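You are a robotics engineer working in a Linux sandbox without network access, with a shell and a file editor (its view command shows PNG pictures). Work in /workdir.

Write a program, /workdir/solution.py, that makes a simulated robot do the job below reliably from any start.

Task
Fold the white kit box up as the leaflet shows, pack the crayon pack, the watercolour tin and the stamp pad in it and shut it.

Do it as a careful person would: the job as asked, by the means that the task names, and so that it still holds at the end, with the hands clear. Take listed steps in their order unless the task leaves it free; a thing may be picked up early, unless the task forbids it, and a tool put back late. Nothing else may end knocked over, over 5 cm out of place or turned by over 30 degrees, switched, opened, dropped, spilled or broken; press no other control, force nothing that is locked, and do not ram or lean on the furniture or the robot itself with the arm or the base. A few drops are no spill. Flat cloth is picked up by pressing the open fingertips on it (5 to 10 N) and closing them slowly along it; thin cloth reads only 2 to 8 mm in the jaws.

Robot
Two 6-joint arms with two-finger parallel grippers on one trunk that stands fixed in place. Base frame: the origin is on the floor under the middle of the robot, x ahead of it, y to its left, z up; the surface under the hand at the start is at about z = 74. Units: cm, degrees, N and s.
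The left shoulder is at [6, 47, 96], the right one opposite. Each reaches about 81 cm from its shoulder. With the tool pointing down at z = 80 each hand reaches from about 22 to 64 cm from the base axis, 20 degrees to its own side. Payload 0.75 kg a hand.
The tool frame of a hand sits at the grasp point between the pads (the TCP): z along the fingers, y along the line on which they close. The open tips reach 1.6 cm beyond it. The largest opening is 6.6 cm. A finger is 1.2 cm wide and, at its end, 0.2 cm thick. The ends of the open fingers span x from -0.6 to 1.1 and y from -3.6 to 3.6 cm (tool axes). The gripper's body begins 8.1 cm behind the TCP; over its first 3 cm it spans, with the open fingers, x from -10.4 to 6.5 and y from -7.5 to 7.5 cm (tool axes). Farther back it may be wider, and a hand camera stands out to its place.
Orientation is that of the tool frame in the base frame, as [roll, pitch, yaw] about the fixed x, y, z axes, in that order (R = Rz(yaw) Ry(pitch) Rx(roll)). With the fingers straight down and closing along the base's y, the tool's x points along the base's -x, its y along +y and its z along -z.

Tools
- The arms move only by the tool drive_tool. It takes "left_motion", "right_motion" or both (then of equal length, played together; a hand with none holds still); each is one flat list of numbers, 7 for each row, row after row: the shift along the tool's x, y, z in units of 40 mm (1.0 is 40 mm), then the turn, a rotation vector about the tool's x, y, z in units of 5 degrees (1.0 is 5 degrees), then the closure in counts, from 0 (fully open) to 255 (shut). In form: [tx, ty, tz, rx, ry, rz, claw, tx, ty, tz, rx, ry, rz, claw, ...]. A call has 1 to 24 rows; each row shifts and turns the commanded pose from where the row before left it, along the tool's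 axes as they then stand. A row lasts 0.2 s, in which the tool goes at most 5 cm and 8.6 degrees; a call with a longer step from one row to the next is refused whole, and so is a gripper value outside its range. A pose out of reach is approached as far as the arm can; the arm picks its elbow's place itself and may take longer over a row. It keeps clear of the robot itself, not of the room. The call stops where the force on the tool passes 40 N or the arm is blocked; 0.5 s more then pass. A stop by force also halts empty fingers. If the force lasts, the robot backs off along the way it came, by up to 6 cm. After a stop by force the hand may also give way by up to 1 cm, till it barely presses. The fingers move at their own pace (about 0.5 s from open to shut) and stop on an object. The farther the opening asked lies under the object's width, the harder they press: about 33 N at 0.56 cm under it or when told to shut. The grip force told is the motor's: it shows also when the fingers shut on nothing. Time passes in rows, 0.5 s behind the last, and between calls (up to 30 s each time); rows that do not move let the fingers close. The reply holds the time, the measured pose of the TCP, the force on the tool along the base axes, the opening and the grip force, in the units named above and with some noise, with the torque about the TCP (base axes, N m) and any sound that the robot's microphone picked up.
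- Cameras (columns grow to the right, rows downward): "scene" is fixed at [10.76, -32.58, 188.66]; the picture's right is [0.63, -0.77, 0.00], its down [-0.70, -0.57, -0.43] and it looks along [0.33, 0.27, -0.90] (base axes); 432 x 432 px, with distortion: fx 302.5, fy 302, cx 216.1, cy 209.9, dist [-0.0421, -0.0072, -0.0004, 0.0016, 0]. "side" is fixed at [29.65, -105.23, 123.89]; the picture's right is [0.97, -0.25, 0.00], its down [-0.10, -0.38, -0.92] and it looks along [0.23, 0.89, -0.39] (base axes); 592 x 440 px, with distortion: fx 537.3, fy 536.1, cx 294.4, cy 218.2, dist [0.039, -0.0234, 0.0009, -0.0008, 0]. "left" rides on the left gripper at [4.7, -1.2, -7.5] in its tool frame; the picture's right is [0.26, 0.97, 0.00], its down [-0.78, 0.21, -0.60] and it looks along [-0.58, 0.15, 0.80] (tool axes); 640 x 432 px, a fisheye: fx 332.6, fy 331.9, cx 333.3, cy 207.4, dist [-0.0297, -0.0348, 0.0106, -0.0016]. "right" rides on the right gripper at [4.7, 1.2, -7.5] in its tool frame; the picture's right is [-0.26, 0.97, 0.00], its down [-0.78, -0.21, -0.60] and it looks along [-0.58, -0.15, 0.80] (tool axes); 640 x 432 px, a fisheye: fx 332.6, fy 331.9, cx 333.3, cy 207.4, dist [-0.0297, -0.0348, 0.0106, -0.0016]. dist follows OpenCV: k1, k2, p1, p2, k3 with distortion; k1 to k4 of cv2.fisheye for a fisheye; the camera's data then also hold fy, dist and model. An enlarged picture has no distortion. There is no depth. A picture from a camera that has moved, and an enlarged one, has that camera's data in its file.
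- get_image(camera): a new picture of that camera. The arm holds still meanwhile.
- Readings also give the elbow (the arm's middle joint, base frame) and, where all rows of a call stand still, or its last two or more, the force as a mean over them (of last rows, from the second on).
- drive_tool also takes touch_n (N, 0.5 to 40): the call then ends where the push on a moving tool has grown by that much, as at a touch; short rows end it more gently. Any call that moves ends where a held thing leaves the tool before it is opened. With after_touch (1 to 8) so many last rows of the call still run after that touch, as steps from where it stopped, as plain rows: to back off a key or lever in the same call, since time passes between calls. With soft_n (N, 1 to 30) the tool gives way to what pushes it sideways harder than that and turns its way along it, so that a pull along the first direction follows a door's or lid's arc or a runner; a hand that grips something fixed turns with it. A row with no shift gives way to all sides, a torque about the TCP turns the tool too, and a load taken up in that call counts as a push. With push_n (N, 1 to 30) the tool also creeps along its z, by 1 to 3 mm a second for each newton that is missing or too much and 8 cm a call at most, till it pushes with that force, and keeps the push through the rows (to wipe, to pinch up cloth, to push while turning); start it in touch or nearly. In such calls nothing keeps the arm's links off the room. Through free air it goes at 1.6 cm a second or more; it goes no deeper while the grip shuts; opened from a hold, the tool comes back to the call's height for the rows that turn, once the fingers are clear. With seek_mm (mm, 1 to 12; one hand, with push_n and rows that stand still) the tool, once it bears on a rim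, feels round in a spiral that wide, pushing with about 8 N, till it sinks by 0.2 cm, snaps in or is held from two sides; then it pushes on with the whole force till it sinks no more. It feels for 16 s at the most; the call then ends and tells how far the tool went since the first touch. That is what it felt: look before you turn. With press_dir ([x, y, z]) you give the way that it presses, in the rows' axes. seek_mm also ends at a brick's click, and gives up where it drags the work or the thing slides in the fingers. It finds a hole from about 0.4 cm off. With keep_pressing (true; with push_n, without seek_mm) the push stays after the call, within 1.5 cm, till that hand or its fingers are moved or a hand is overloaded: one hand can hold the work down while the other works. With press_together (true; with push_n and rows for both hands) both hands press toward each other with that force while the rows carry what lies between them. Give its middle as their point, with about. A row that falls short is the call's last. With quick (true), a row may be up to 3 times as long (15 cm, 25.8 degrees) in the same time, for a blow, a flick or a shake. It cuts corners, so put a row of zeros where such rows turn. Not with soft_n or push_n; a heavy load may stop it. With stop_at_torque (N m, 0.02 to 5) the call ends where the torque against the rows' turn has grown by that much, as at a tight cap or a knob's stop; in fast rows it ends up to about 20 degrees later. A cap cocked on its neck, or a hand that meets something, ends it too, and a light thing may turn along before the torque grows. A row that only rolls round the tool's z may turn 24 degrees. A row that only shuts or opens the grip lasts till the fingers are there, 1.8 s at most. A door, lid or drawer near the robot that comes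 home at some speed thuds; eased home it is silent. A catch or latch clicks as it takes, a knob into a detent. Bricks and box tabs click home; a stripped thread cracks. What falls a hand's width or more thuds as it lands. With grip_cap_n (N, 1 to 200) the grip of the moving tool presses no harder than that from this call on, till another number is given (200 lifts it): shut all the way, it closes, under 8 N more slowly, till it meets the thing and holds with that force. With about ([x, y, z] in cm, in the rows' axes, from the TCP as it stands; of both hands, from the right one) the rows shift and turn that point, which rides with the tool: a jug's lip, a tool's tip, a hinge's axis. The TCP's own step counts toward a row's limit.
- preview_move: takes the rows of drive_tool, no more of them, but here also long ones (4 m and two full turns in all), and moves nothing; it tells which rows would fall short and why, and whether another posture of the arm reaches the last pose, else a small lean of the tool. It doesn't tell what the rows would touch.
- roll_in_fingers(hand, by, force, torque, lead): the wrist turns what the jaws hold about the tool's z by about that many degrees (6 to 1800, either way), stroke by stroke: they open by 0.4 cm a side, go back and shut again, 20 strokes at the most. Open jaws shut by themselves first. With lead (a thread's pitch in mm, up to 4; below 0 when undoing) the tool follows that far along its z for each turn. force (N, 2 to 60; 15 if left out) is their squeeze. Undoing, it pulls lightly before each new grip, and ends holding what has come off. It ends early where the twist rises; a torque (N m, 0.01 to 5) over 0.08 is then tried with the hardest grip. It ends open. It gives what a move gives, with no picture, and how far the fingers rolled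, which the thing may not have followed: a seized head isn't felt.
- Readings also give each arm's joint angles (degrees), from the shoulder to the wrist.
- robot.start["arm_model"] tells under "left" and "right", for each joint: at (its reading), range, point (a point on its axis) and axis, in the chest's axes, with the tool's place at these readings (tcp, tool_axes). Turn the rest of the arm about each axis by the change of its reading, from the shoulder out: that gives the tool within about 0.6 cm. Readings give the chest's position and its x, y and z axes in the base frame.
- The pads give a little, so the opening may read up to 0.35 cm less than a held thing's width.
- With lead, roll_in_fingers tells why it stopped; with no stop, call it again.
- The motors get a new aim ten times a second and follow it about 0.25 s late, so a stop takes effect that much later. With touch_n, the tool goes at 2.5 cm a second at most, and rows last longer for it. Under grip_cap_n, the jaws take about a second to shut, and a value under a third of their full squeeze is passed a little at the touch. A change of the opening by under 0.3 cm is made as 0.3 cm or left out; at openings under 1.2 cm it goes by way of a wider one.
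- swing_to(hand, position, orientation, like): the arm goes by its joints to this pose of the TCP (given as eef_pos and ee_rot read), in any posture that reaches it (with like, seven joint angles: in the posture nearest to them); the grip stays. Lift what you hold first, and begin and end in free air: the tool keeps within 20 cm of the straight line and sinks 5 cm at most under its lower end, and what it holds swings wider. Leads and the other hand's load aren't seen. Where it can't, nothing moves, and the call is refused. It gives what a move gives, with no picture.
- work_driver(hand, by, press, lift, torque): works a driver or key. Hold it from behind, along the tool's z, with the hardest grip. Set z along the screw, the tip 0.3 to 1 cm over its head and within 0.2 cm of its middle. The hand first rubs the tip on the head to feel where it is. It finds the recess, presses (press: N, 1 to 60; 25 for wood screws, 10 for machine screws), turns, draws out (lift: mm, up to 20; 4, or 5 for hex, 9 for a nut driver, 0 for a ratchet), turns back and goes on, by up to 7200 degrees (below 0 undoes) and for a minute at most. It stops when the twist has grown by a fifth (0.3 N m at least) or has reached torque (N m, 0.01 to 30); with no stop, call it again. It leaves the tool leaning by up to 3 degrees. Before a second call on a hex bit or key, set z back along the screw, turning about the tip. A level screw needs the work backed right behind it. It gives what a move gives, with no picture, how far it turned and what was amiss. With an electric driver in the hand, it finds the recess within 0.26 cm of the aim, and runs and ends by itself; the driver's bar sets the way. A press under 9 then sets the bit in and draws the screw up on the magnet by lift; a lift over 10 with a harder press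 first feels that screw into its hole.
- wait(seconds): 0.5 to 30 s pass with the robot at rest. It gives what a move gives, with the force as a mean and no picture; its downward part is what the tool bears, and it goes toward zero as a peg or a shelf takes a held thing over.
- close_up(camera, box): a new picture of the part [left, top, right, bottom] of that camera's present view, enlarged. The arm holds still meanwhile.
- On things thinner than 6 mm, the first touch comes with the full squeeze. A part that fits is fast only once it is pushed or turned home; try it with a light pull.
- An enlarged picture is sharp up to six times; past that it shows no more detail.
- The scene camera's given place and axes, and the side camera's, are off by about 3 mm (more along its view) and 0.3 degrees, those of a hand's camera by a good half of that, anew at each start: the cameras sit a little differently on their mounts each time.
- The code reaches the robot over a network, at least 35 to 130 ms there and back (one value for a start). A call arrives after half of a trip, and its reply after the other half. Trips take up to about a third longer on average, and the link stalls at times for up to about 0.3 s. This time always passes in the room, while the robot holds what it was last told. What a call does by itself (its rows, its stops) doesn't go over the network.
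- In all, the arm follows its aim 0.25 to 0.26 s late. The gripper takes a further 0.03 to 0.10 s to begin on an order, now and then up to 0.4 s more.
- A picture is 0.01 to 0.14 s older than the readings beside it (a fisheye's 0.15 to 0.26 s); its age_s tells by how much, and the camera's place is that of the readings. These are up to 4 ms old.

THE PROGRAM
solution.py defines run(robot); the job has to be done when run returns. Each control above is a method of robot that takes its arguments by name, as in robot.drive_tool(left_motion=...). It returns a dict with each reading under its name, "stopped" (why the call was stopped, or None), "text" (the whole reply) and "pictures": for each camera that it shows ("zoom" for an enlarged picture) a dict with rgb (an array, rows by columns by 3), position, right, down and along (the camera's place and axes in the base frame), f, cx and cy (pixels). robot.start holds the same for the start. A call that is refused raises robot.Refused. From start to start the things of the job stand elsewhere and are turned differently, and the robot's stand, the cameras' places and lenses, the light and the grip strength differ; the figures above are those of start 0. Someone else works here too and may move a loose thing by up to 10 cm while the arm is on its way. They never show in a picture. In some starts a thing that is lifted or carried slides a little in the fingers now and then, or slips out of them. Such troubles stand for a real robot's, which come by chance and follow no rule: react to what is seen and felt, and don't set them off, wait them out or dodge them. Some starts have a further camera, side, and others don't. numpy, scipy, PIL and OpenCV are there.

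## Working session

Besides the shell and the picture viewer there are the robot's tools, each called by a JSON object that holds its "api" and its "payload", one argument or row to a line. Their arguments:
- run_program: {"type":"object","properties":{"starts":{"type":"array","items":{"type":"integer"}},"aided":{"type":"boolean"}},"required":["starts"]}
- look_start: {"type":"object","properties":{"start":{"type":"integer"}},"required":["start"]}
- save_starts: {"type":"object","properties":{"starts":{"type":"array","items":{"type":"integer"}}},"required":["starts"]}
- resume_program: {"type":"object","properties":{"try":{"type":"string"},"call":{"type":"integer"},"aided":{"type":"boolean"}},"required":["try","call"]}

Start 0 reads:
t: 0.0
left_eef_pos: [32.26, 35.42, 105.79]
left_ee_rot: [179.7, -0.5, 179.9]
left_force: [-0.5, -0.2, -1.1]
left_moment: [-0.02, -0.02, 0.04]
left_width: 6.6
left_finger_force: 0.0
left_joint angles: [23.8, -13.3, 0.0, 104.8, 0.0, 89.1, 23.7]
left_elbow: [4.99, 47.39, 126.6]
right_eef_pos: [28.92, -0.27, 94.57]
right_ee_rot: [-179.2, -0.4, 180.0]
right_force: [-0.2, 0.1, -0.2]
right_moment: [0.03, -0.03, 0.02]
right_width: 6.6
right_finger_force: 0.0
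right_joint angles: [63.9, 36.0, 0.0, 58.3, 0.0, 86.6, 63.8]
right_elbow: [15.89, -26.89, 116.78]
chest position: [-0.0, 0.02, 96.0]
chest axes: [[1.0, -0.0004, 0.0], [0.0004, 1.0, 0.0], [0.0, 0.0, 1.0]]
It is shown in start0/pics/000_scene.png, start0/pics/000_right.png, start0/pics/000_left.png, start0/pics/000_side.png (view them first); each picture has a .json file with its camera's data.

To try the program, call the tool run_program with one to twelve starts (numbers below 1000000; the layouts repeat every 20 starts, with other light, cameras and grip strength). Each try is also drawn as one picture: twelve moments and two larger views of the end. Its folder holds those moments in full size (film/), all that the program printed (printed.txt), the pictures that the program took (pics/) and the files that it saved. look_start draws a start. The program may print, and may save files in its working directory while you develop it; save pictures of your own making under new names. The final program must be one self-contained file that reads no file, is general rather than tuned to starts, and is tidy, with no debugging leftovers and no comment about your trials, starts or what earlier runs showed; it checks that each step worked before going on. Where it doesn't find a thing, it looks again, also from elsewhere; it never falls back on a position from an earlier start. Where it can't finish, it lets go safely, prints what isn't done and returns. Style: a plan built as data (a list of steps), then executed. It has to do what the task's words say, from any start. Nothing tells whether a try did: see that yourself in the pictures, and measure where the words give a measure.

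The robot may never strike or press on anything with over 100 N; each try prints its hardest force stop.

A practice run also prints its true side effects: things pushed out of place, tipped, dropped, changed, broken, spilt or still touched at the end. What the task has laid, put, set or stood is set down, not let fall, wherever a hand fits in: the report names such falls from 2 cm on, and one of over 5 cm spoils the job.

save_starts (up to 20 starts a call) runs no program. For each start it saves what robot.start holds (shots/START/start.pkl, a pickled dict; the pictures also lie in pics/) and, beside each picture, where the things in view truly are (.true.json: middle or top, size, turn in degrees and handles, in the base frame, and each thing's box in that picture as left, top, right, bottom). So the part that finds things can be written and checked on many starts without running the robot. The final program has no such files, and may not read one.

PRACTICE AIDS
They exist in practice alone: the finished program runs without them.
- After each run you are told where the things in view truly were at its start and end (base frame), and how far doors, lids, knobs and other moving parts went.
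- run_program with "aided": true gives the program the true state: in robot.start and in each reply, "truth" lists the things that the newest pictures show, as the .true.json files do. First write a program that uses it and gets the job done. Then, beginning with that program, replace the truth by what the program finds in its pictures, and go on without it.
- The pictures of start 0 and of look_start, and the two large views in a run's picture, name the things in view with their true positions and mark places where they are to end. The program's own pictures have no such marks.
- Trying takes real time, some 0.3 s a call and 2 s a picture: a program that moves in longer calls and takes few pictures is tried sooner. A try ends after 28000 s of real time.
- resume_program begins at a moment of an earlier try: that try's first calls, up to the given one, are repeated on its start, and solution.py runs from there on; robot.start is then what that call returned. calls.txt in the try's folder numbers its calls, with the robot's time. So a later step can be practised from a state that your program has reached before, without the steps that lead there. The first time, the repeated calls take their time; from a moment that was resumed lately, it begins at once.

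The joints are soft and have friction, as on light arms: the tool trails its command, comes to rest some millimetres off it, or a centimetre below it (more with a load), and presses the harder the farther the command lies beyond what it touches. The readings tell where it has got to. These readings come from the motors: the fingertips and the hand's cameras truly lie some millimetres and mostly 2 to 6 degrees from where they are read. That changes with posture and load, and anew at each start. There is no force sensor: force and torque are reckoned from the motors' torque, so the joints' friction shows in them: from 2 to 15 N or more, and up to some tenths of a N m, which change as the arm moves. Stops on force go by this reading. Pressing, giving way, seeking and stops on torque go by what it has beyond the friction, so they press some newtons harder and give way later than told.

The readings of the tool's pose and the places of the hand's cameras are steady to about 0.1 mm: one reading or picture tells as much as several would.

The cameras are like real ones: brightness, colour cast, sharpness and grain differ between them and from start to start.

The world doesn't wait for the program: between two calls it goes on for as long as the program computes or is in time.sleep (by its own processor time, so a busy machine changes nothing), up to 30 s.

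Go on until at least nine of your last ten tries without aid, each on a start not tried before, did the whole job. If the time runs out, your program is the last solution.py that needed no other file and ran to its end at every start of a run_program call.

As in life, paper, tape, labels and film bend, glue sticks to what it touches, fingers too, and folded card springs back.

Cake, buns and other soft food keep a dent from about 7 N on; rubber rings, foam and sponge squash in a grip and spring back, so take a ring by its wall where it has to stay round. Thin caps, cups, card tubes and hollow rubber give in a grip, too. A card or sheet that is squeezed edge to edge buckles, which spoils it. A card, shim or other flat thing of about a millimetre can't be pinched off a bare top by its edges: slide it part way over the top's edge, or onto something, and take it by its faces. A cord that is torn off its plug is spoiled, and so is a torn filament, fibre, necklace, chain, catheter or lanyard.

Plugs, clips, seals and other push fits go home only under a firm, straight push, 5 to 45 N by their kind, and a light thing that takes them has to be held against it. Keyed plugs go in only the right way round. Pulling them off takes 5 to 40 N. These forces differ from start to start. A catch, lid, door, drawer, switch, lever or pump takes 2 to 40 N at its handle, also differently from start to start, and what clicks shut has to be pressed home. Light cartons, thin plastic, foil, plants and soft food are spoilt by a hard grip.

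```bash
cd /workdir; ls -laR . | head -50; for f in start0/pics/*.json; do echo $f; cat $f; echo; done; nproc; free -g; python3 -c "import numpy, scipy, cv2, PIL; print(numpy.__version__, scipy.__version__, cv2.__version__, PIL.__version__)"; pip list 2>/dev/null
```

```text
.:
total 16
drwxr-xr-x  4 agent agent 4096 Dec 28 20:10 .
drwxr-xr-x 22 root  root  4096 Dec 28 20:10 ..
drwxr-xr-x  2 agent agent 4096 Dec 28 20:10 pics
drwxr-xr-x  3 agent agent 4096 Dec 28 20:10 start0

./pics:
total 8
drwxr-xr-x 2 agent agent 4096 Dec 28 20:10 .
drwxr-xr-x 4 agent agent 4096 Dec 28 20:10 ..

./start0:
total 12
drwxr-xr-x 3 agent agent 4096 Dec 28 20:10 .
drwxr-xr-x 4 agent agent 4096 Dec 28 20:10 ..
drwxr-xr-x 2 agent agent 4096 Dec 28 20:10 pics

./start0/pics:
total 1428
drwxr-xr-x 2 agent agent   4096 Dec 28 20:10 .
drwxr-xr-x 3 agent agent   4096 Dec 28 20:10 ..
-rw-r--r-- 1 agent agent    271 Jan  1  1970 000_left.json
-rw-r--r-- 1 agent agent 385880 Jan  1  1970 000_left.png
-rw-r--r-- 1 agent agent    275 Jan  1  1970 000_right.json
-rw-r--r-- 1 agent agent 418153 Jan  1  1970 000_right.png
-rw-r--r-- 1 agent agent    275 Jan  1  1970 000_scene.json
-rw-r--r-- 1 agent agent 292481 Jan  1  1970 000_scene.png
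-rw-r--r-- 1 agent agent    276 Jan  1  1970 000_side.json
-rw-r--r-- 1 agent agent 329803 Jan  1  1970 000_side.png
start0/pics/000_left.json
{"position": [27.57, 34.16, 113.4], "right": [-0.255, 0.9669, 0.0059], "down": [0.7808, 0.2023, 0.591], "along": [0.5703, 0.1553, -0.8067], "f": 332.6, "cx": 333.3, "cy": 207.4, "fy": 331.9, "dist": [-0.0297, -0.0348, 0.0106, -0.0016], "model": "fisheye", "age_s": 0.224}
start0/pics/000_right.json
{"position": [24.26, 1.05, 102.21], "right": [0.2546, 0.9669, -0.0155], "down": [0.7795, -0.1957, 0.5951], "along": [0.5724, -0.1635, -0.8035], "f": 332.6, "cx": 333.3, "cy": 207.4, "fy": 331.9, "dist": [-0.0297, -0.0348, 0.0106, -0.0016], "model": "fisheye", "age_s": 0.198}
start0/pics/000_scene.json
{"position": [10.76, -32.58, 188.66], "right": [0.6325, -0.7745, 0.0], "down": [-0.6987, -0.5706, -0.4317], "along": [0.3343, 0.273, -0.902], "f": 302.5, "cx": 216.1, "cy": 209.9, "fy": 302.0, "dist": [-0.0421, -0.0072, -0.0004, 0.0016, 0], "model": "radial", "age_s": 0.091}
start0/pics/000_side.json
{"position": [29.65, -105.23, 123.89], "right": [0.9693, -0.2459, 0.0], "down": [-0.0955, -0.3766, -0.9215], "along": [0.2266, 0.8932, -0.3885], "f": 537.3, "cx": 294.4, "cy": 218.2, "fy": 536.1, "dist": [0.039, -0.0234, 0.0009, -0.0008, 0], "model": "radial", "age_s": 0.085}
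2
               total        used        free      shared  buff/cache   available
Mem:               3           0           3           0           0           3
Swap:              0           0           0
2.3.5 1.16.1 4.12.0 12.3.0
```

View /workdir/start0/pics/000_scene.png

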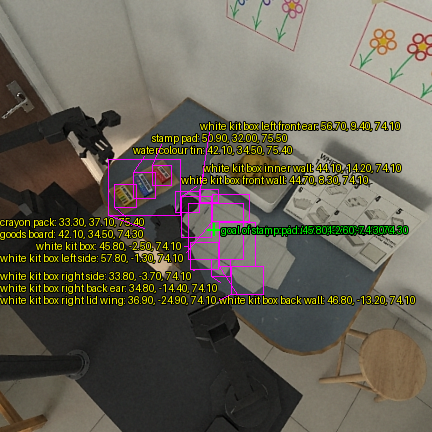

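View /workdir/start0/pics/000_right.png

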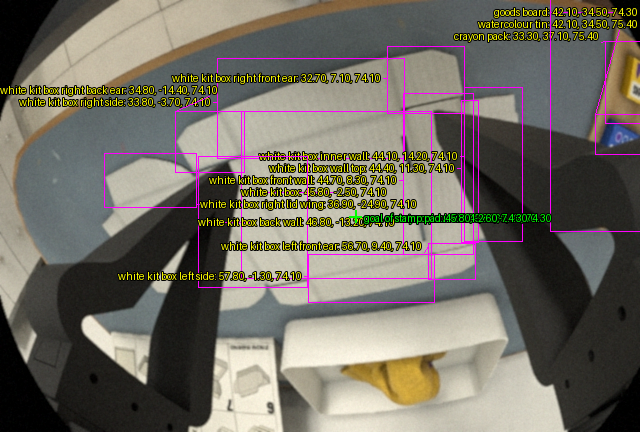

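View /workdir/start0/pics/000_left.png

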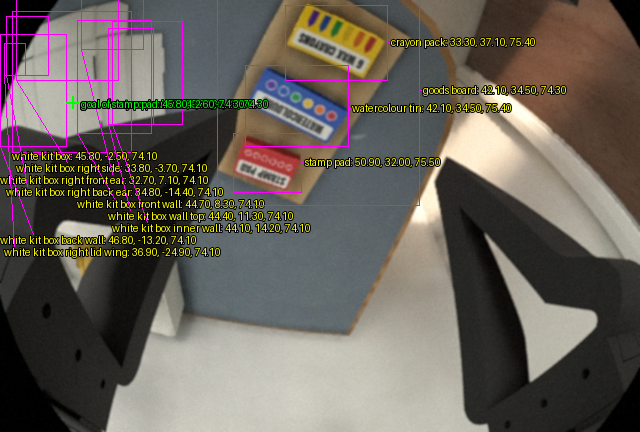

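View /workdir/start0/pics/000_side.png

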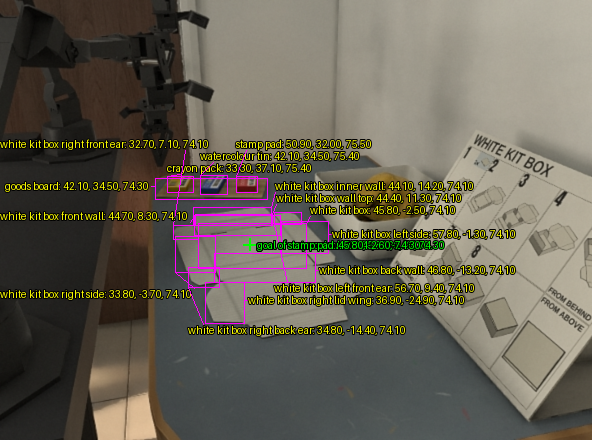

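{"api": "save_starts", "payload": {
  "starts": [0,1,2,3,4,5,6,7,8,9,10,11,12,13,14,15,16,17,18,19]
}}

```text
shots/0: start.pkl, pics/000_scene.true.json, pics/000_right.true.json, pics/000_left.true.json, pics/000_side.true.json
shots/1: start.pkl, pics/000_scene.true.json, pics/000_right.true.json, pics/000_left.true.json, pics/000_side.true.json
shots/2: start.pkl, pics/000_scene.true.json, pics/000_right.true.json, pics/000_left.true.json, pics/000_side.true.json
shots/3: start.pkl, pics/000_scene.true.json, pics/000_right.true.json, pics/000_left.true.json, pics/000_side.true.json
shots/4: start.pkl, pics/000_scene.true.json, pics/000_right.true.json, pics/000_left.true.json, pics/000_side.true.json
shots/5: start.pkl, pics/000_scene.true.json, pics/000_right.true.json, pics/000_left.true.json, pics/000_side.true.json
shots/6: start.pkl, pics/000_scene.true.json, pics/000_right.true.json, pics/000_left.true.json, pics/000_side.true.json
shots/7: start.pkl, pics/000_scene.true.json, pics/000_right.true.json, pics/000_left.true.json, pics/000_side.true.json
shots/8: start.pkl, pics/000_scene.true.json, pics/000_right.true.json, pics/000_left.true.json, pics/000_side.true.json
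shots/9: start.pkl, pics/000_scene.true.json, pics/000_right.true.json, pics/000_left.true.json, pics/000_side.true.json
shots/10: start.pkl, pics/000_scene.true.json, pics/000_right.true.json, pics/000_left.true.json, pics/000_side.true.json
shots/11: start.pkl, pics/000_scene.true.json, pics/000_right.true.json, pics/000_left.true.json, pics/000_side.true.json
shots/12: start.pkl, pics/000_scene.true.json, pics/000_right.true.json, pics/000_left.true.json, pics/000_side.true.json
shots/13: start.pkl, pics/000_scene.true.json, pics/000_right.true.json, pics/000_left.true.json, pics/000_side.true.json
shots/14: start.pkl, pics/000_scene.true.json, pics/000_right.true.json, pics/000_left.true.json, pics/000_side.true.json
shots/15: start.pkl, pics/000_scene.true.json, pics/000_right.true.json, pics/000_left.true.json, pics/000_side.true.json
shots/16: start.pkl, pics/000_scene.true.json, pics/000_right.true.json, pics/000_left.true.json, pics/000_side.true.json
shots/17: start.pkl, pics/000_scene.true.json, pics/000_right.true.json, pics/000_left.true.json, pics/000_side.true.json
shots/18: start.pkl, pics/000_scene.true.json, pics/000_right.true.json, pics/000_left.true.json, pics/000_side.true.json
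shots/19: start.pkl, pics/000_scene.true.json, pics/000_right.true.json, pics/000_left.true.json, pics/000_side.true.json
```

```bash
cd /workdir; ls -R shots/0 shots/1; cat shots/0/pics/000_scene.true.json; echo; python3 -c "
import pickle
d=pickle.load(open('shots/0/start.pkl','rb'))
for k,v in d.items():
    if k=='pictures':
        for c,p in v.items():
            print(c,{kk:(vv if kk!='rgb' else vv.shape) for kk,vv in p.items()})
    else: print(k,':',v)
"
```

```text
shots/0:
pics
start.pkl

shots/0/pics:
000_left.json
000_left.png
000_left.true.json
000_right.json
000_right.png
000_right.true.json
000_scene.json
000_scene.png
000_scene.true.json
000_side.json
000_side.png
000_side.true.json

shots/1:
pics
start.pkl

shots/1/pics:
000_left.json
000_left.png
000_left.true.json
000_right.json
000_right.png
000_right.true.json
000_scene.json
000_scene.png
000_scene.true.json
000_side.json
000_side.png
000_side.true.json
{"time_s": 0.0, "things": [{"name": "white kit box", "centre": [45.8, -2.5, 74.1], "size": [18.8, 16.3, 0.3], "yaw": -174.0, "tilt": 0, "foot_top_z": [74.0, 74.3], "box": [188, 203, 243, 259]}, {"name": "crayon pack", "centre": [33.3, 37.1, 75.4], "size": [9.6, 5.2, 1.6], "yaw": -103.0, "tilt": 0, "foot_top_z": [74.6, 76.2], "box": [114, 184, 136, 207]}, {"name": "white kit box inside", "top": [45.8, -2.6, 74.3], "size": [16.1, 12.6], "yaw": -174.0}, {"name": "watercolour tin", "centre": [42.1, 34.5, 75.4], "size": [11.2, 5.0, 1.7], "yaw": -108.0, "tilt": 0, "foot_top_z": [74.6, 76.3], "box": [133, 172, 155, 198]}, {"name": "stamp pad", "centre": [50.9, 32.0, 75.5], "size": [7.8, 5.2, 1.8], "yaw": -102.0, "tilt": 0, "foot_top_z": [74.6, 76.4], "box": [152, 165, 171, 185]}, {"name": "white kit box right side", "centre": [33.8, -3.7, 74.1], "moves":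 "turns", "axis": [-0.1, 1.0, 0.0], "pivot": [36.4, -3.4, 74.1], "now": 0.0, "shut_open": [90.0, 0.0], "box": [190, 242, 218, 269]}, {"name": "white kit box right front ear", "centre": [32.7, 7.1, 74.1], "handles": [[32.9, 9.3, 74.1]], "moves": "turns", "axis": [1.0, 0.1, 0.0], "pivot": [32.9, 4.1, 74.1], "now": -0.0, "shut_open": [90.0, 0.0]}, {"name": "white kit box right back ear", "centre": [34.8, -14.4, 74.1], "handles": [[35.5, -16.6, 74.1]], "moves": "turns", "axis": [-1.0, -0.1, 0.0], "pivot": [34.5, -11.4, 74.1], "now": 0.0, "shut_open": [90.0, 0.0], "box": [211, 259, 230, 276]}, {"name": "white kit box front wall", "centre": [44.7, 8.3, 74.1], "moves": "turns", "axis": [1.0, 0.1, 0.0], "pivot": [45.0, 5.7, 74.1], "now": -0.0, "shut_open": [90.0, 0.0], "box": [181, 196, 211, 237]}, {"name": "white kit box wall top", "centre": [44.4, 11.3, 74.1], "moves": "turns", "axis": [1.0, 0.1, 0.0], "pivot": [44.4, 10.9, 74.1], "now": -0.0, "shut_open": [90.0, 0.0]}, {"name": "white kit box inner wall", "centre": [44.1, 14.2, 74.1], "handles": [[43.9, 16.0, 74.1]], "moves": "turns", "axis": [1.0, 0.1, 0.0], "pivot": [44.4, 11.6, 74.1], "now": -0.0, "shut_open": [90.0, 0.0], "box": [175, 191, 199, 212]}, {"name": "white kit box back wall", "centre": [46.8, -13.2, 74.1], "moves": "turns", "axis": [-1.0, -0.1, 0.0], "pivot": [46.6, -10.6, 74.1], "now": -0.0, "shut_open": [90.0, 0.0], "box": [219, 222, 255, 266]}, {"name": "goods board", "centre": [42.1, 34.5, 74.3], "size": [15.0, 28.0, 0.6], "yaw": -106.0, "tilt": 0, "foot_top_z": [74.0, 74.6], "box": [108, 159, 180, 215]}, {"name": "white kit box right lid wing", "centre": [36.9, -24.9, 74.1], "handles": [[35.4, -26.3, 74.1]], "moves": "turns", "axis": [-0.1, 1.0, 0.0], "pivot": [39.0, -24.4, 74.1], "now": 0.0, "shut_open":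 [90.0, 0.0], "box": [231, 266, 263, 294]}, {"name": "white kit box left side", "centre": [57.8, -1.3, 74.1], "moves": "turns", "axis": [0.1, -1.0, 0.0], "pivot": [55.1, -1.5, 74.1], "now": 0.0, "shut_open": [90.0, 0.0], "box": [212, 194, 249, 221]}, {"name": "white kit box left front ear", "centre": [56.7, 9.4, 74.1], "handles": [[55.4, 11.6, 74.1]], "moves": "turns", "axis": [1.0, 0.1, 0.0], "pivot": [57.1, 6.5, 74.1], "now": -0.0, "shut_open": [90.0, 0.0], "box": [200, 189, 218, 202]}]}
stopped : None
text : t: 0.0
left_eef_pos: [32.26, 35.42, 105.79]
left_ee_rot: [179.7, -0.5, 179.9]
left_force: [-0.5, -0.2, -1.1]
left_moment: [-0.02, -0.02, 0.04]
left_width: 6.6
left_finger_force: 0.0
left_joint angles: [23.8, -13.3, 0.0, 104.8, 0.0, 89.1, 23.7]
left_elbow: [4.99, 47.39, 126.6]
right_eef_pos: [28.92, -0.27, 94.57]
right_ee_rot: [-179.2, -0.4, 180.0]
right_force: [-0.2, 0.1, -0.2]
right_moment: [0.03, -0.03, 0.02]
right_width: 6.6
right_finger_force: 0.0
right_joint angles: [63.9, 36.0, 0.0, 58.3, 0.0, 86.6, 63.8]
right_elbow: [15.89, -26.89, 116.78]
chest position: [-0.0, 0.02, 96.0]
chest axes: [[1.0, -0.0004, 0.0], [0.0004, 1.0, 0.0], [0.0, 0.0, 1.0]]
t : 0.0
left_eef_pos : [32.26, 35.42, 105.79]
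left_ee_rot : [179.7, -0.5, 179.9]
left_force : [-0.5, -0.2, -1.1]
left_moment : [-0.02, -0.02, 0.04]
left_width : 6.6
left_finger_force : 0.0
left_joint angles : [23.8, -13.3, 0.0, 104.8, 0.0, 89.1, 23.7]
left_elbow : [4.99, 47.39, 126.6]
right_eef_pos : [28.92, -0.27, 94.57]
right_ee_rot : [-179.2, -0.4, 180.0]
right_force : [-0.2, 0.1, -0.2]
right_moment : [0.03, -0.03, 0.02]
right_width : 6.6
right_finger_force : 0.0
right_joint angles : [63.9, 36.0, 0.0, 58.3, 0.0, 86.6, 63.8]
right_elbow : [15.89, -26.89, 116.78]
chest position : [-0.0, 0.02, 96.0]
chest axes : [[1.0, -0.0004, 0.0], [0.0004, 1.0, 0.0], [0.0, 0.0, 1.0]]
scene {'position': array([ 10.76, -32.58, 188.66]), 'right': array([ 0.6325, -0.7745,  0.    ]), 'down': array([-0.6987, -0.5706, -0.4317]), 'along': array([ 0.3343,  0.273 , -0.902 ]), 'f': 302.5, 'cx': 216.1, 'cy': 209.9, 'fy': 302.0, 'dist': array([-0.0421, -0.0072, -0.0004,  0.0016,  0.    ]), 'model': 'radial', 'age_s': 0.091, 'rgb': (432, 432, 3)}
right {'position': array([ 24.26,   1.05, 102.21]), 'right': array([ 0.2546,  0.9669, -0.0155]), 'down': array([ 0.7795, -0.1957,  0.5951]), 'along': array([ 0.5724, -0.1635, -0.8035]), 'f': 332.6, 'cx': 333.3, 'cy': 207.4, 'fy': 331.9, 'dist': array([-0.0297, -0.0348,  0.0106, -0.0016]), 'model': 'fisheye', 'age_s': 0.198, 'rgb': (432, 640, 3)}
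left {'position': array([ 27.57,  34.16, 113.4 ]), 'right': array([-0.255 ,  0.9669,  0.0059]), 'down': array([0.7808, 0.2023, 0.591 ]), 'along': array([ 0.5703,  0.1553, -0.8067]), 'f': 332.6, 'cx': 333.3, 'cy': 207.4, 'fy': 331.9, 'dist': array([-0.0297, -0.0348,  0.0106, -0.0016]), 'model': 'fisheye', 'age_s': 0.224, 'rgb': (432, 640, 3)}
side {'position': array([  29.65, -105.23,  123.89]), 'right': array([ 0.9693, -0.2459,  0.    ]), 'down': array([-0.0955, -0.3766, -0.9215]), 'along': array([ 0.2266,  0.8932, -0.3885]), 'f': 537.3, 'cx': 294.4, 'cy': 218.2, 'fy': 536.1, 'dist': array([ 0.039 , -0.0234,  0.0009, -0.0008,  0.    ]), 'model': 'radial', 'age_s': 0.085, 'rgb': (440, 592, 3)}
arm_model : {'left': {'at': [23.82, -13.27, 0.0, 104.8, -0.04, 89.1, 23.7], 'range': [[-175.0, 175.0], [-104.0, 70.0], [0.0, 0.0], [2.0, 178.0], [-175.0, 175.0], [-105.0, 126.0], [-175.0, 175.0]], 'point': [[6.0, 47.0, -4.8], [6.0, 47.0, 0.0], [6.0, 47.0, 0.0], [5.0, 47.44, 30.57], [23.29, 39.37, 30.03], [32.43, 35.33, 29.77], [32.33, 35.38, 19.29]], 'axis': [[0.0, 0.0, -1.0], [0.4039, 0.9148, 0.0], [0.0, 0.0, 0.0], [0.4039, 0.9148, 0.0], [-0.9145, 0.4037, 0.0266], [0.4039, 0.9148, 0.0007], [0.0096, -0.005, 0.9999]], 'slides': [False, False, False, False, False, False, False], 'tcp': [32.25, 35.43, 9.8], 'tool_axes': [[-1.0, 0.0013, 0.0089], [0.0013, 1.0, 0.005], [-0.0088, 0.005, -0.9999]]}, 'right': {'at': [63.88, 35.97, 0.0, 58.32, 0.04, 86.58, 63.79], 'range': [[-175.0, 175.0], [-104.0, 70.0], [0.0, 0.0], [2.0, 178.0], [-175.0, 175.0], [-105.0, 126.0], [-175.0, 175.0]], 'point': [[6.0, -47.0, -4.81], [6.0, -47.0, 0.0], [6.0, -47.0, 0.0], [15.88, -26.85, 20.78], [24.66, -8.94, 19.29], [29.05, 0.01, 18.54], [28.97, -0.13, 8.06]], 'axis': [[0.0, 0.0, 1.0], [-0.8979, 0.4402, 0.0], [0.0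, 0.0, 0.0], [-0.8979, 0.4402, 0.0], [0.439, 0.8954, -0.0748], [-0.8979, 0.4403, 0.0006], [-0.0073, -0.0134, -0.9999]], 'slides': [False, False, False, False, False, False, False], 'tcp': [28.91, -0.26, -1.43], 'tool_axes': [[-1.0, -0.0008, 0.0065], [-0.0008, 0.9999, -0.0134], [-0.0065, -0.0134, -0.9999]]}}
```

```bash
cd /workdir; mkdir -p tmp; python3 -c "
from PIL import Image
import pickle, numpy as np
ims=[]
for s in range(20):
    d=pickle.load(open(f'shots/{s}/start.pkl','rb'))
    ims.append(d['pictures']['scene']['rgb'])
    print(s, d['pictures'].keys(), d['left_eef_pos'], d['right_eef_pos'], d['pictures']['scene']['position'])
for k in range(2):
    rows=[np.hstack(ims[k*10+i*4:k*10+i*4+4] if i<2 else ims[k*10+8:k*10+10]+[np.zeros_like(ims[0])]*2) for i in range(3)]
    Image.fromarray(np.vstack(rows)).save(f'tmp/scenes{k}.png')
"
python3 - <<'E'
import json,glob
for s in range(20):
    th={}
    for f in glob.glob(f'/workdir/shots/{s}/pics/*.true.json'):
        for t in json.load(open(f))['things']: th[t['name']]=t
    print(s, end=' ')
    for n in ['white kit box','goods board','crayon pack','watercolour tin','stamp pad']:
        t=th.get(n)
        if t: print(n[:6],t['centre'],t['size'],t['yaw'],end=' | ')
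    print([n for n in th if not n.startswith('white kit') and n not in ['goods board','crayon pack','watercolour tin','stamp pad']])
E
```

```text
0 dict_keys(['scene', 'right', 'left', 'side']) [32.26, 35.42, 105.79] [28.92, -0.27, 94.57] [ 10.76 -32.58 188.66]
1 dict_keys(['scene', 'right', 'left', 'side']) [37.4, 36.2, 101.68] [28.87, -2.76, 104.02] [  4.48 -46.05 217.47]
2 dict_keys(['scene', 'right', 'left', 'side']) [39.54, 40.53, 106.17] [28.79, -3.16, 102.27] [  3.51  18.67 219.77]
3 dict_keys(['scene', 'right', 'left', 'side']) [34.26, 30.06, 101.49] [28.85, -1.5, 97.57] [ 10.1   -8.54 189.8 ]
4 dict_keys(['scene', 'right', 'left', 'side']) [35.52, 45.65, 101.35] [28.79, 2.53, 94.48] [1.1100e+01 5.0000e-02 1.9177e+02]
5 dict_keys(['scene', 'right', 'left', 'side']) [40.3, 36.25, 99.32] [28.78, -3.49, 102.48] [ 26.02 -42.12 183.62]
6 dict_keys(['scene', 'right', 'left', 'side']) [40.75, 39.88, 106.79] [28.89, 0.48, 94.54] [ 21.47 -13.3  191.83]
7 dict_keys(['scene', 'right', 'left', 'side']) [36.51, 27.07, 106.87] [34.9, -5.65, 99.24] [ 51.33   0.48 188.17]
8 dict_keys(['scene', 'right', 'left', 'side']) [34.7, 32.79, 106.63] [28.92, 0.82, 94.55] [ 11.12   8.1  186.6 ]
9 dict_keys(['scene', 'right', 'left', 'side']) [40.18, 34.2, 103.82] [28.7, -3.52, 94.65] [ 44.78 -17.72 192.06]
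10 dict_keys(['scene', 'right', 'left', 'side']) [32.63, 36.13, 102.77] [28.91, -1.57, 97.6] [ 15.89 -31.04 187.42]
11 dict_keys(['scene', 'right', 'left', 'side']) [37.74, 39.3, 99.08] [28.84, -2.55, 94.62] [ 15.86 -24.   191.18]
12 dict_keys(['scene', 'right', 'left', 'side']) [33.58, 35.9, 101.5] [29.03, 0.17, 105.74] [ 44.29 -30.32 190.86]
13 dict_keys(['scene', 'right', 'left', 'side']) [35.33, 36.73, 105.84] [35.31, -2.36, 99.19] [ -0.52   5.63 220.87]
14 dict_keys(['scene', 'right', 'left', 'side']) [41.9, 42.4, 102.19] [28.67, -3.73, 94.55] [ 13.86 -36.33 186.65]
15 dict_keys(['scene', 'right', 'left', 'side']) [32.62, 41.35, 103.36] [28.94, 1.27, 94.54] [  1.75 -24.16 220.41]
16 dict_keys(['scene', 'right', 'left', 'side']) [42.33, 32.31, 97.6] [29.03, -0.31, 103.68] [ 18.15 -16.63 191.32]
17 dict_keys(['scene', 'right', 'left', 'side']) [41.56, 37.13, 103.53] [28.73, -3.62, 94.64] [ 23.73 -13.81 193.23]
18 dict_keys(['scene', 'right', 'left', 'side']) [43.58, 40.96, 106.14] [28.88, -1.78, 94.62] [ 17.69 -27.49 189.87]
19 dict_keys(['scene', 'right', 'left', 'side']) [39.44, 40.28, 99.89] [28.75, -3.24, 94.6] [ 21.73 -43.91 186.53]
0 white  [45.8, -2.5, 74.1] [18.8, 16.3, 0.3] -174.0 | goods  [42.1, 34.5, 74.3] [15.0, 28.0, 0.6] -106.0 | crayon [33.3, 37.1, 75.4] [9.6, 5.2, 1.6] -103.0 | waterc [42.1, 34.5, 75.4] [11.2, 5.0, 1.7] -108.0 | stamp  [50.9, 32.0, 75.5] [7.8, 5.2, 1.8] -102.0 | []
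1 white  [45.2, -5.1, 74.1] [18.8, 16.3, 0.3] 179.0 | goods  [45.2, 33.6, 74.3] [15.0, 28.0, 0.6] -101.0 | crayon [36.2, 35.4, 75.4] [9.6, 5.2, 1.6] -98.0 | waterc [45.2, 33.6, 75.4] [11.2, 5.0, 1.7] -103.0 | stamp  [54.2, 31.8, 75.5] [7.8, 5.2, 1.8] -97.0 | []
2 white  [41.7, -4.0, 74.1] [18.8, 16.3, 0.3] 160.0 | goods  [44.1, 33.6, 74.3] [15.0, 28.0, 0.6] -80.0 | crayon [35.1, 32.0, 75.4] [9.6, 5.2, 1.6] -77.0 | waterc [44.1, 33.6, 75.4] [11.2, 5.0, 1.7] -82.0 | stamp  [53.2, 35.3, 75.5] [7.8, 5.2, 1.8] -76.0 | []
3 white  [42.9, -4.2, 74.1] [18.8, 16.3, 0.3] -157.0 | goods  [46.1, 34.2, 74.3] [15.0, 28.0, 0.6] -88.0 | crayon [36.9, 34.0, 75.4] [9.6, 5.2, 1.6] -85.0 | waterc [46.1, 34.2, 75.4] [11.2, 5.0, 1.7] -90.0 | stamp  [55.3, 34.5, 75.5] [7.8, 5.2, 1.8] -84.0 | []
4 white  [39.1, -1.5, 74.1] [18.8, 16.3, 0.3] -159.0 | goods  [45.7, 32.1, 74.3] [15.0, 28.0, 0.6] -103.0 | crayon [36.7, 34.2, 75.4] [9.6, 5.2, 1.6] -100.0 | waterc [45.7, 32.1, 75.4] [11.2, 5.0, 1.7] -105.0 | stamp  [54.6, 29.9, 75.5] [7.8, 5.2, 1.8] -99.0 | []
5 white  [38.8, -3.5, 74.1] [18.8, 16.3, 0.3] 158.0 | goods  [48.2, 31.4, 74.3] [15.0, 28.0, 0.6] -86.0 | crayon [39.0, 30.7, 75.4] [9.6, 5.2, 1.6] -83.0 | waterc [48.2, 31.4, 75.4] [11.2, 5.0, 1.7] -88.0 | stamp  [57.3, 32.0, 75.5] [7.8, 5.2, 1.8] -82.0 | []
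6 white  [40.8, -1.6, 74.1] [18.8, 16.3, 0.3] 168.0 | goods  [41.4, 34.2, 74.3] [15.0, 28.0, 0.6] -96.0 | crayon [32.2, 35.3, 75.4] [9.6, 5.2, 1.6] -93.0 | waterc [41.4, 34.2, 75.4] [11.2, 5.0, 1.7] -98.0 | stamp  [50.5, 33.2, 75.5] [7.8, 5.2, 1.8] -92.0 | []
7 white  [43.8, -3.2, 74.1] [18.8, 16.3, 0.3] 164.0 | crayon [42.0, 30.7, 75.4] [9.6, 5.2, 1.6] -87.0 | waterc [51.2, 30.8, 75.4] [11.2, 5.0, 1.7] -92.0 | stamp  [60.4, 30.8, 75.5] [7.8, 5.2, 1.8] -86.0 | []
8 white  [39.3, -1.2, 74.1] [18.8, 16.3, 0.3] -168.0 | crayon [38.9, 32.7, 75.4] [9.6, 5.2, 1.6] -89.0 | waterc [48.1, 32.4, 75.4] [11.2, 5.0, 1.7] -94.0 | stamp  [57.3, 32.1, 75.5] [7.8, 5.2, 1.8] -88.0 | []
9 white  [44.3, -3.9, 74.1] [18.8, 16.3, 0.3] 152.0 | goods  [50.4, 31.0, 74.3] [15.0, 28.0, 0.6] -88.0 | crayon [41.2, 30.6, 75.4] [9.6, 5.2, 1.6] -85.0 | waterc [50.4, 31.0, 75.4] [11.2, 5.0, 1.7] -90.0 | stamp  [59.6, 31.4, 75.5] [7.8, 5.2, 1.8] -84.0 | []
10 white  [44.8, -3.3, 74.1] [18.8, 16.3, 0.3] 151.0 | goods  [41.5, 33.2, 74.3] [15.0, 28.0, 0.6] -88.0 | crayon [32.3, 32.9, 75.4] [9.6, 5.2, 1.6] -85.0 | waterc [41.5, 33.2, 75.4] [11.2, 5.0, 1.7] -90.0 | stamp  [50.7, 33.6, 75.5] [7.8, 5.2, 1.8] -84.0 | []
11 white  [38.8, -0.7, 74.1] [18.8, 16.3, 0.3] -179.0 | goods  [42.6, 33.8, 74.3] [15.0, 28.0, 0.6] -109.0 | crayon [33.9, 36.8, 75.4] [9.6, 5.2, 1.6] -106.0 | waterc [42.6, 33.8, 75.4] [11.2, 5.0, 1.7] -111.0 | stamp  [51.3, 30.9, 75.5] [7.8, 5.2, 1.8] -105.0 | []
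12 white  [37.9, -1.3, 74.1] [18.8, 16.3, 0.3] 174.0 | goods  [43.7, 32.9, 74.3] [15.0, 28.0, 0.6] -77.0 | crayon [34.8, 30.7, 75.4] [9.6, 5.2, 1.6] -74.0 | waterc [43.7, 32.9, 75.4] [11.2, 5.0, 1.7] -79.0 | stamp  [52.7, 35.0, 75.5] [7.8, 5.2, 1.8] -73.0 | []
13 white  [39.9, -0.3, 74.1] [18.8, 16.3, 0.3] -152.0 | crayon [37.3, 30.4, 75.4] [9.6, 5.2, 1.6] -79.0 | waterc [46.4, 31.6, 75.4] [11.2, 5.0, 1.7] -84.0 | stamp  [55.5, 32.9, 75.5] [7.8, 5.2, 1.8] -78.0 | []
14 white  [44.5, 0.6, 74.1] [18.8, 16.3, 0.3] 174.0 | goods  [42.8, 31.6, 74.3] [15.0, 28.0, 0.6] -88.0 | crayon [33.6, 31.3, 75.4] [9.6, 5.2, 1.6] -85.0 | waterc [42.8, 31.6, 75.4] [11.2, 5.0, 1.7] -90.0 | stamp  [52.0, 32.0, 75.5] [7.8, 5.2, 1.8] -84.0 | []
15 white  [39.2, -3.2, 74.1] [18.8, 16.3, 0.3] -154.0 | goods  [45.6, 35.8, 74.3] [15.0, 28.0, 0.6] -95.0 | crayon [36.4, 36.6, 75.4] [9.6, 5.2, 1.6] -92.0 | waterc [45.6, 35.8, 75.4] [11.2, 5.0, 1.7] -97.0 | stamp  [54.8, 35.0, 75.5] [7.8, 5.2, 1.8] -91.0 | []
16 white  [43.1, -2.4, 74.1] [18.8, 16.3, 0.3] 159.0 | goods  [44.1, 33.4, 74.3] [15.0, 28.0, 0.6] -113.0 | crayon [35.7, 37.0, 75.4] [9.6, 5.2, 1.6] -110.0 | waterc [44.1, 33.4, 75.4] [11.2, 5.0, 1.7] -115.0 | stamp  [52.6, 29.7, 75.5] [7.8, 5.2, 1.8] -109.0 | []
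17 white  [42.6, -4.6, 74.1] [18.8, 16.3, 0.3] -177.0 | goods  [44.0, 33.5, 74.3] [15.0, 28.0, 0.6] -75.0 | crayon [35.1, 31.1, 75.4] [9.6, 5.2, 1.6] -72.0 | waterc [44.0, 33.5, 75.4] [11.2, 5.0, 1.7] -77.0 | stamp  [52.8, 35.9, 75.5] [7.8, 5.2, 1.8] -71.0 | []
18 white  [40.2, 1.8, 74.1] [18.8, 16.3, 0.3] -173.0 | crayon [35.3, 32.7, 75.4] [9.6, 5.2, 1.6] -89.0 | waterc [44.5, 32.4, 75.4] [11.2, 5.0, 1.7] -94.0 | stamp  [53.7, 32.0, 75.5] [7.8, 5.2, 1.8] -88.0 | []
19 white  [49.6, -1.4, 74.1] [18.8, 16.3, 0.3] 175.0 | goods  [43.7, 32.5, 74.3] [15.0, 28.0, 0.6] -94.0 | crayon [34.5, 33.2, 75.4] [9.6, 5.2, 1.6] -91.0 | waterc [43.7, 32.5, 75.4] [11.2, 5.0, 1.7] -96.0 | stamp  [52.9, 31.7, 75.5] [7.8, 5.2, 1.8] -90.0 | []
```

View /workdir/tmp/scenes0.png

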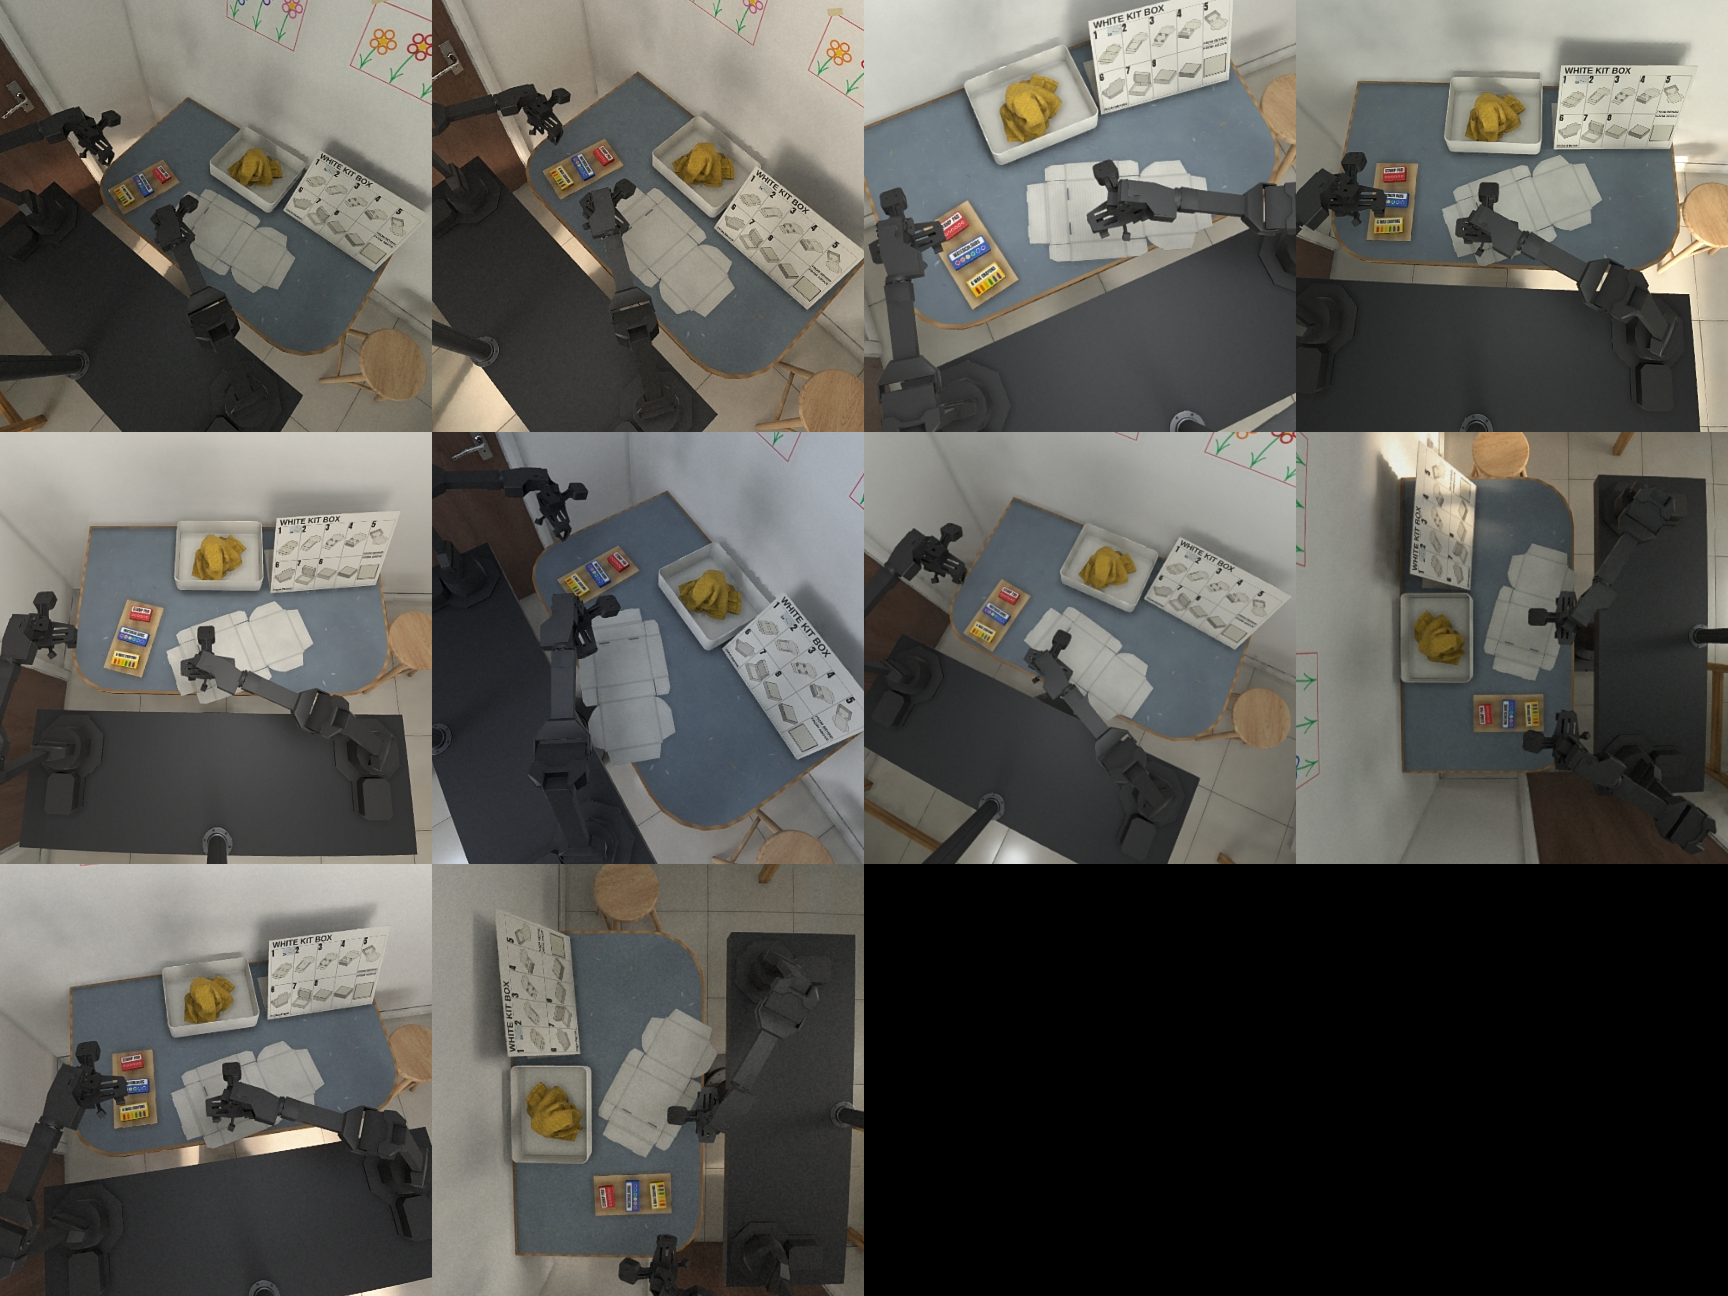

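View /workdir/tmp/scenes1.png

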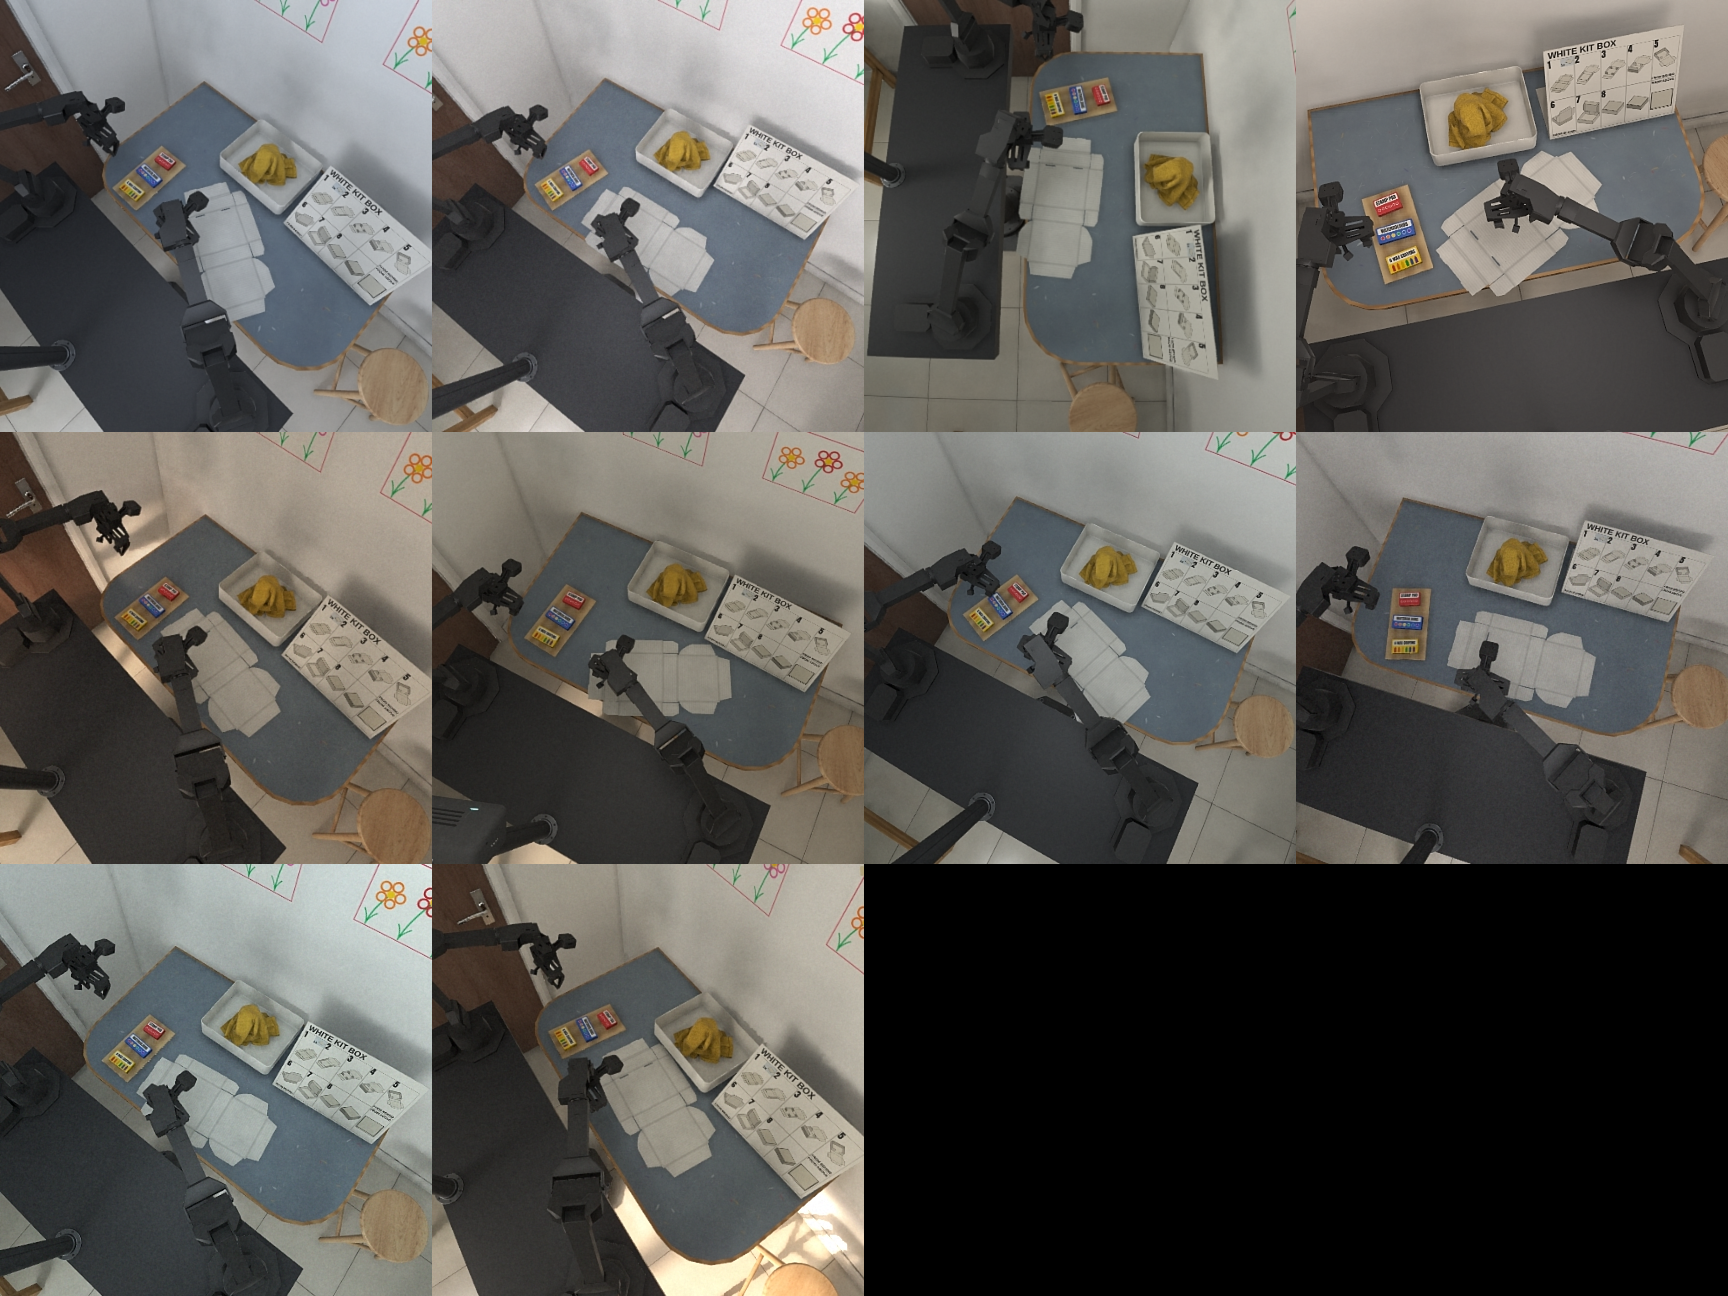

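```bash
cd /workdir; cat > solution.py <<'E'
import numpy as np, os, json
from PIL import Image
def run(robot):
    print(os.getcwd(), os.listdir('.'), os.path.exists('/workdir/tmp'))
    print([m for m in dir(robot) if not m.startswith('_')])
    print(json.dumps(robot.start.get('truth'),indent=0)[:6000])
    # move right arm away to the right
    r=robot.drive_tool(right_motion=[0,-1.0,0,0,0,0,0]*9)
    print(r['text']); print(r.keys())
    for i,b in enumerate([[255,55,410,160],[260,60,335,115],[300,60,375,115],[335,60,410,115],[255,105,330,160],[290,105,365,160],[325,105,400,160],[140,140,320,290]]):
        r=robot.close_up(camera='scene',box=b)
        print(r['text'])
        print({k:(v if k!='rgb' else v.shape) for k,v in r['pictures']['zoom'].items()})
    r=robot.get_image(camera='scene')
    print(json.dumps(r.get('truth')))
E
```

```text
(no output)
```

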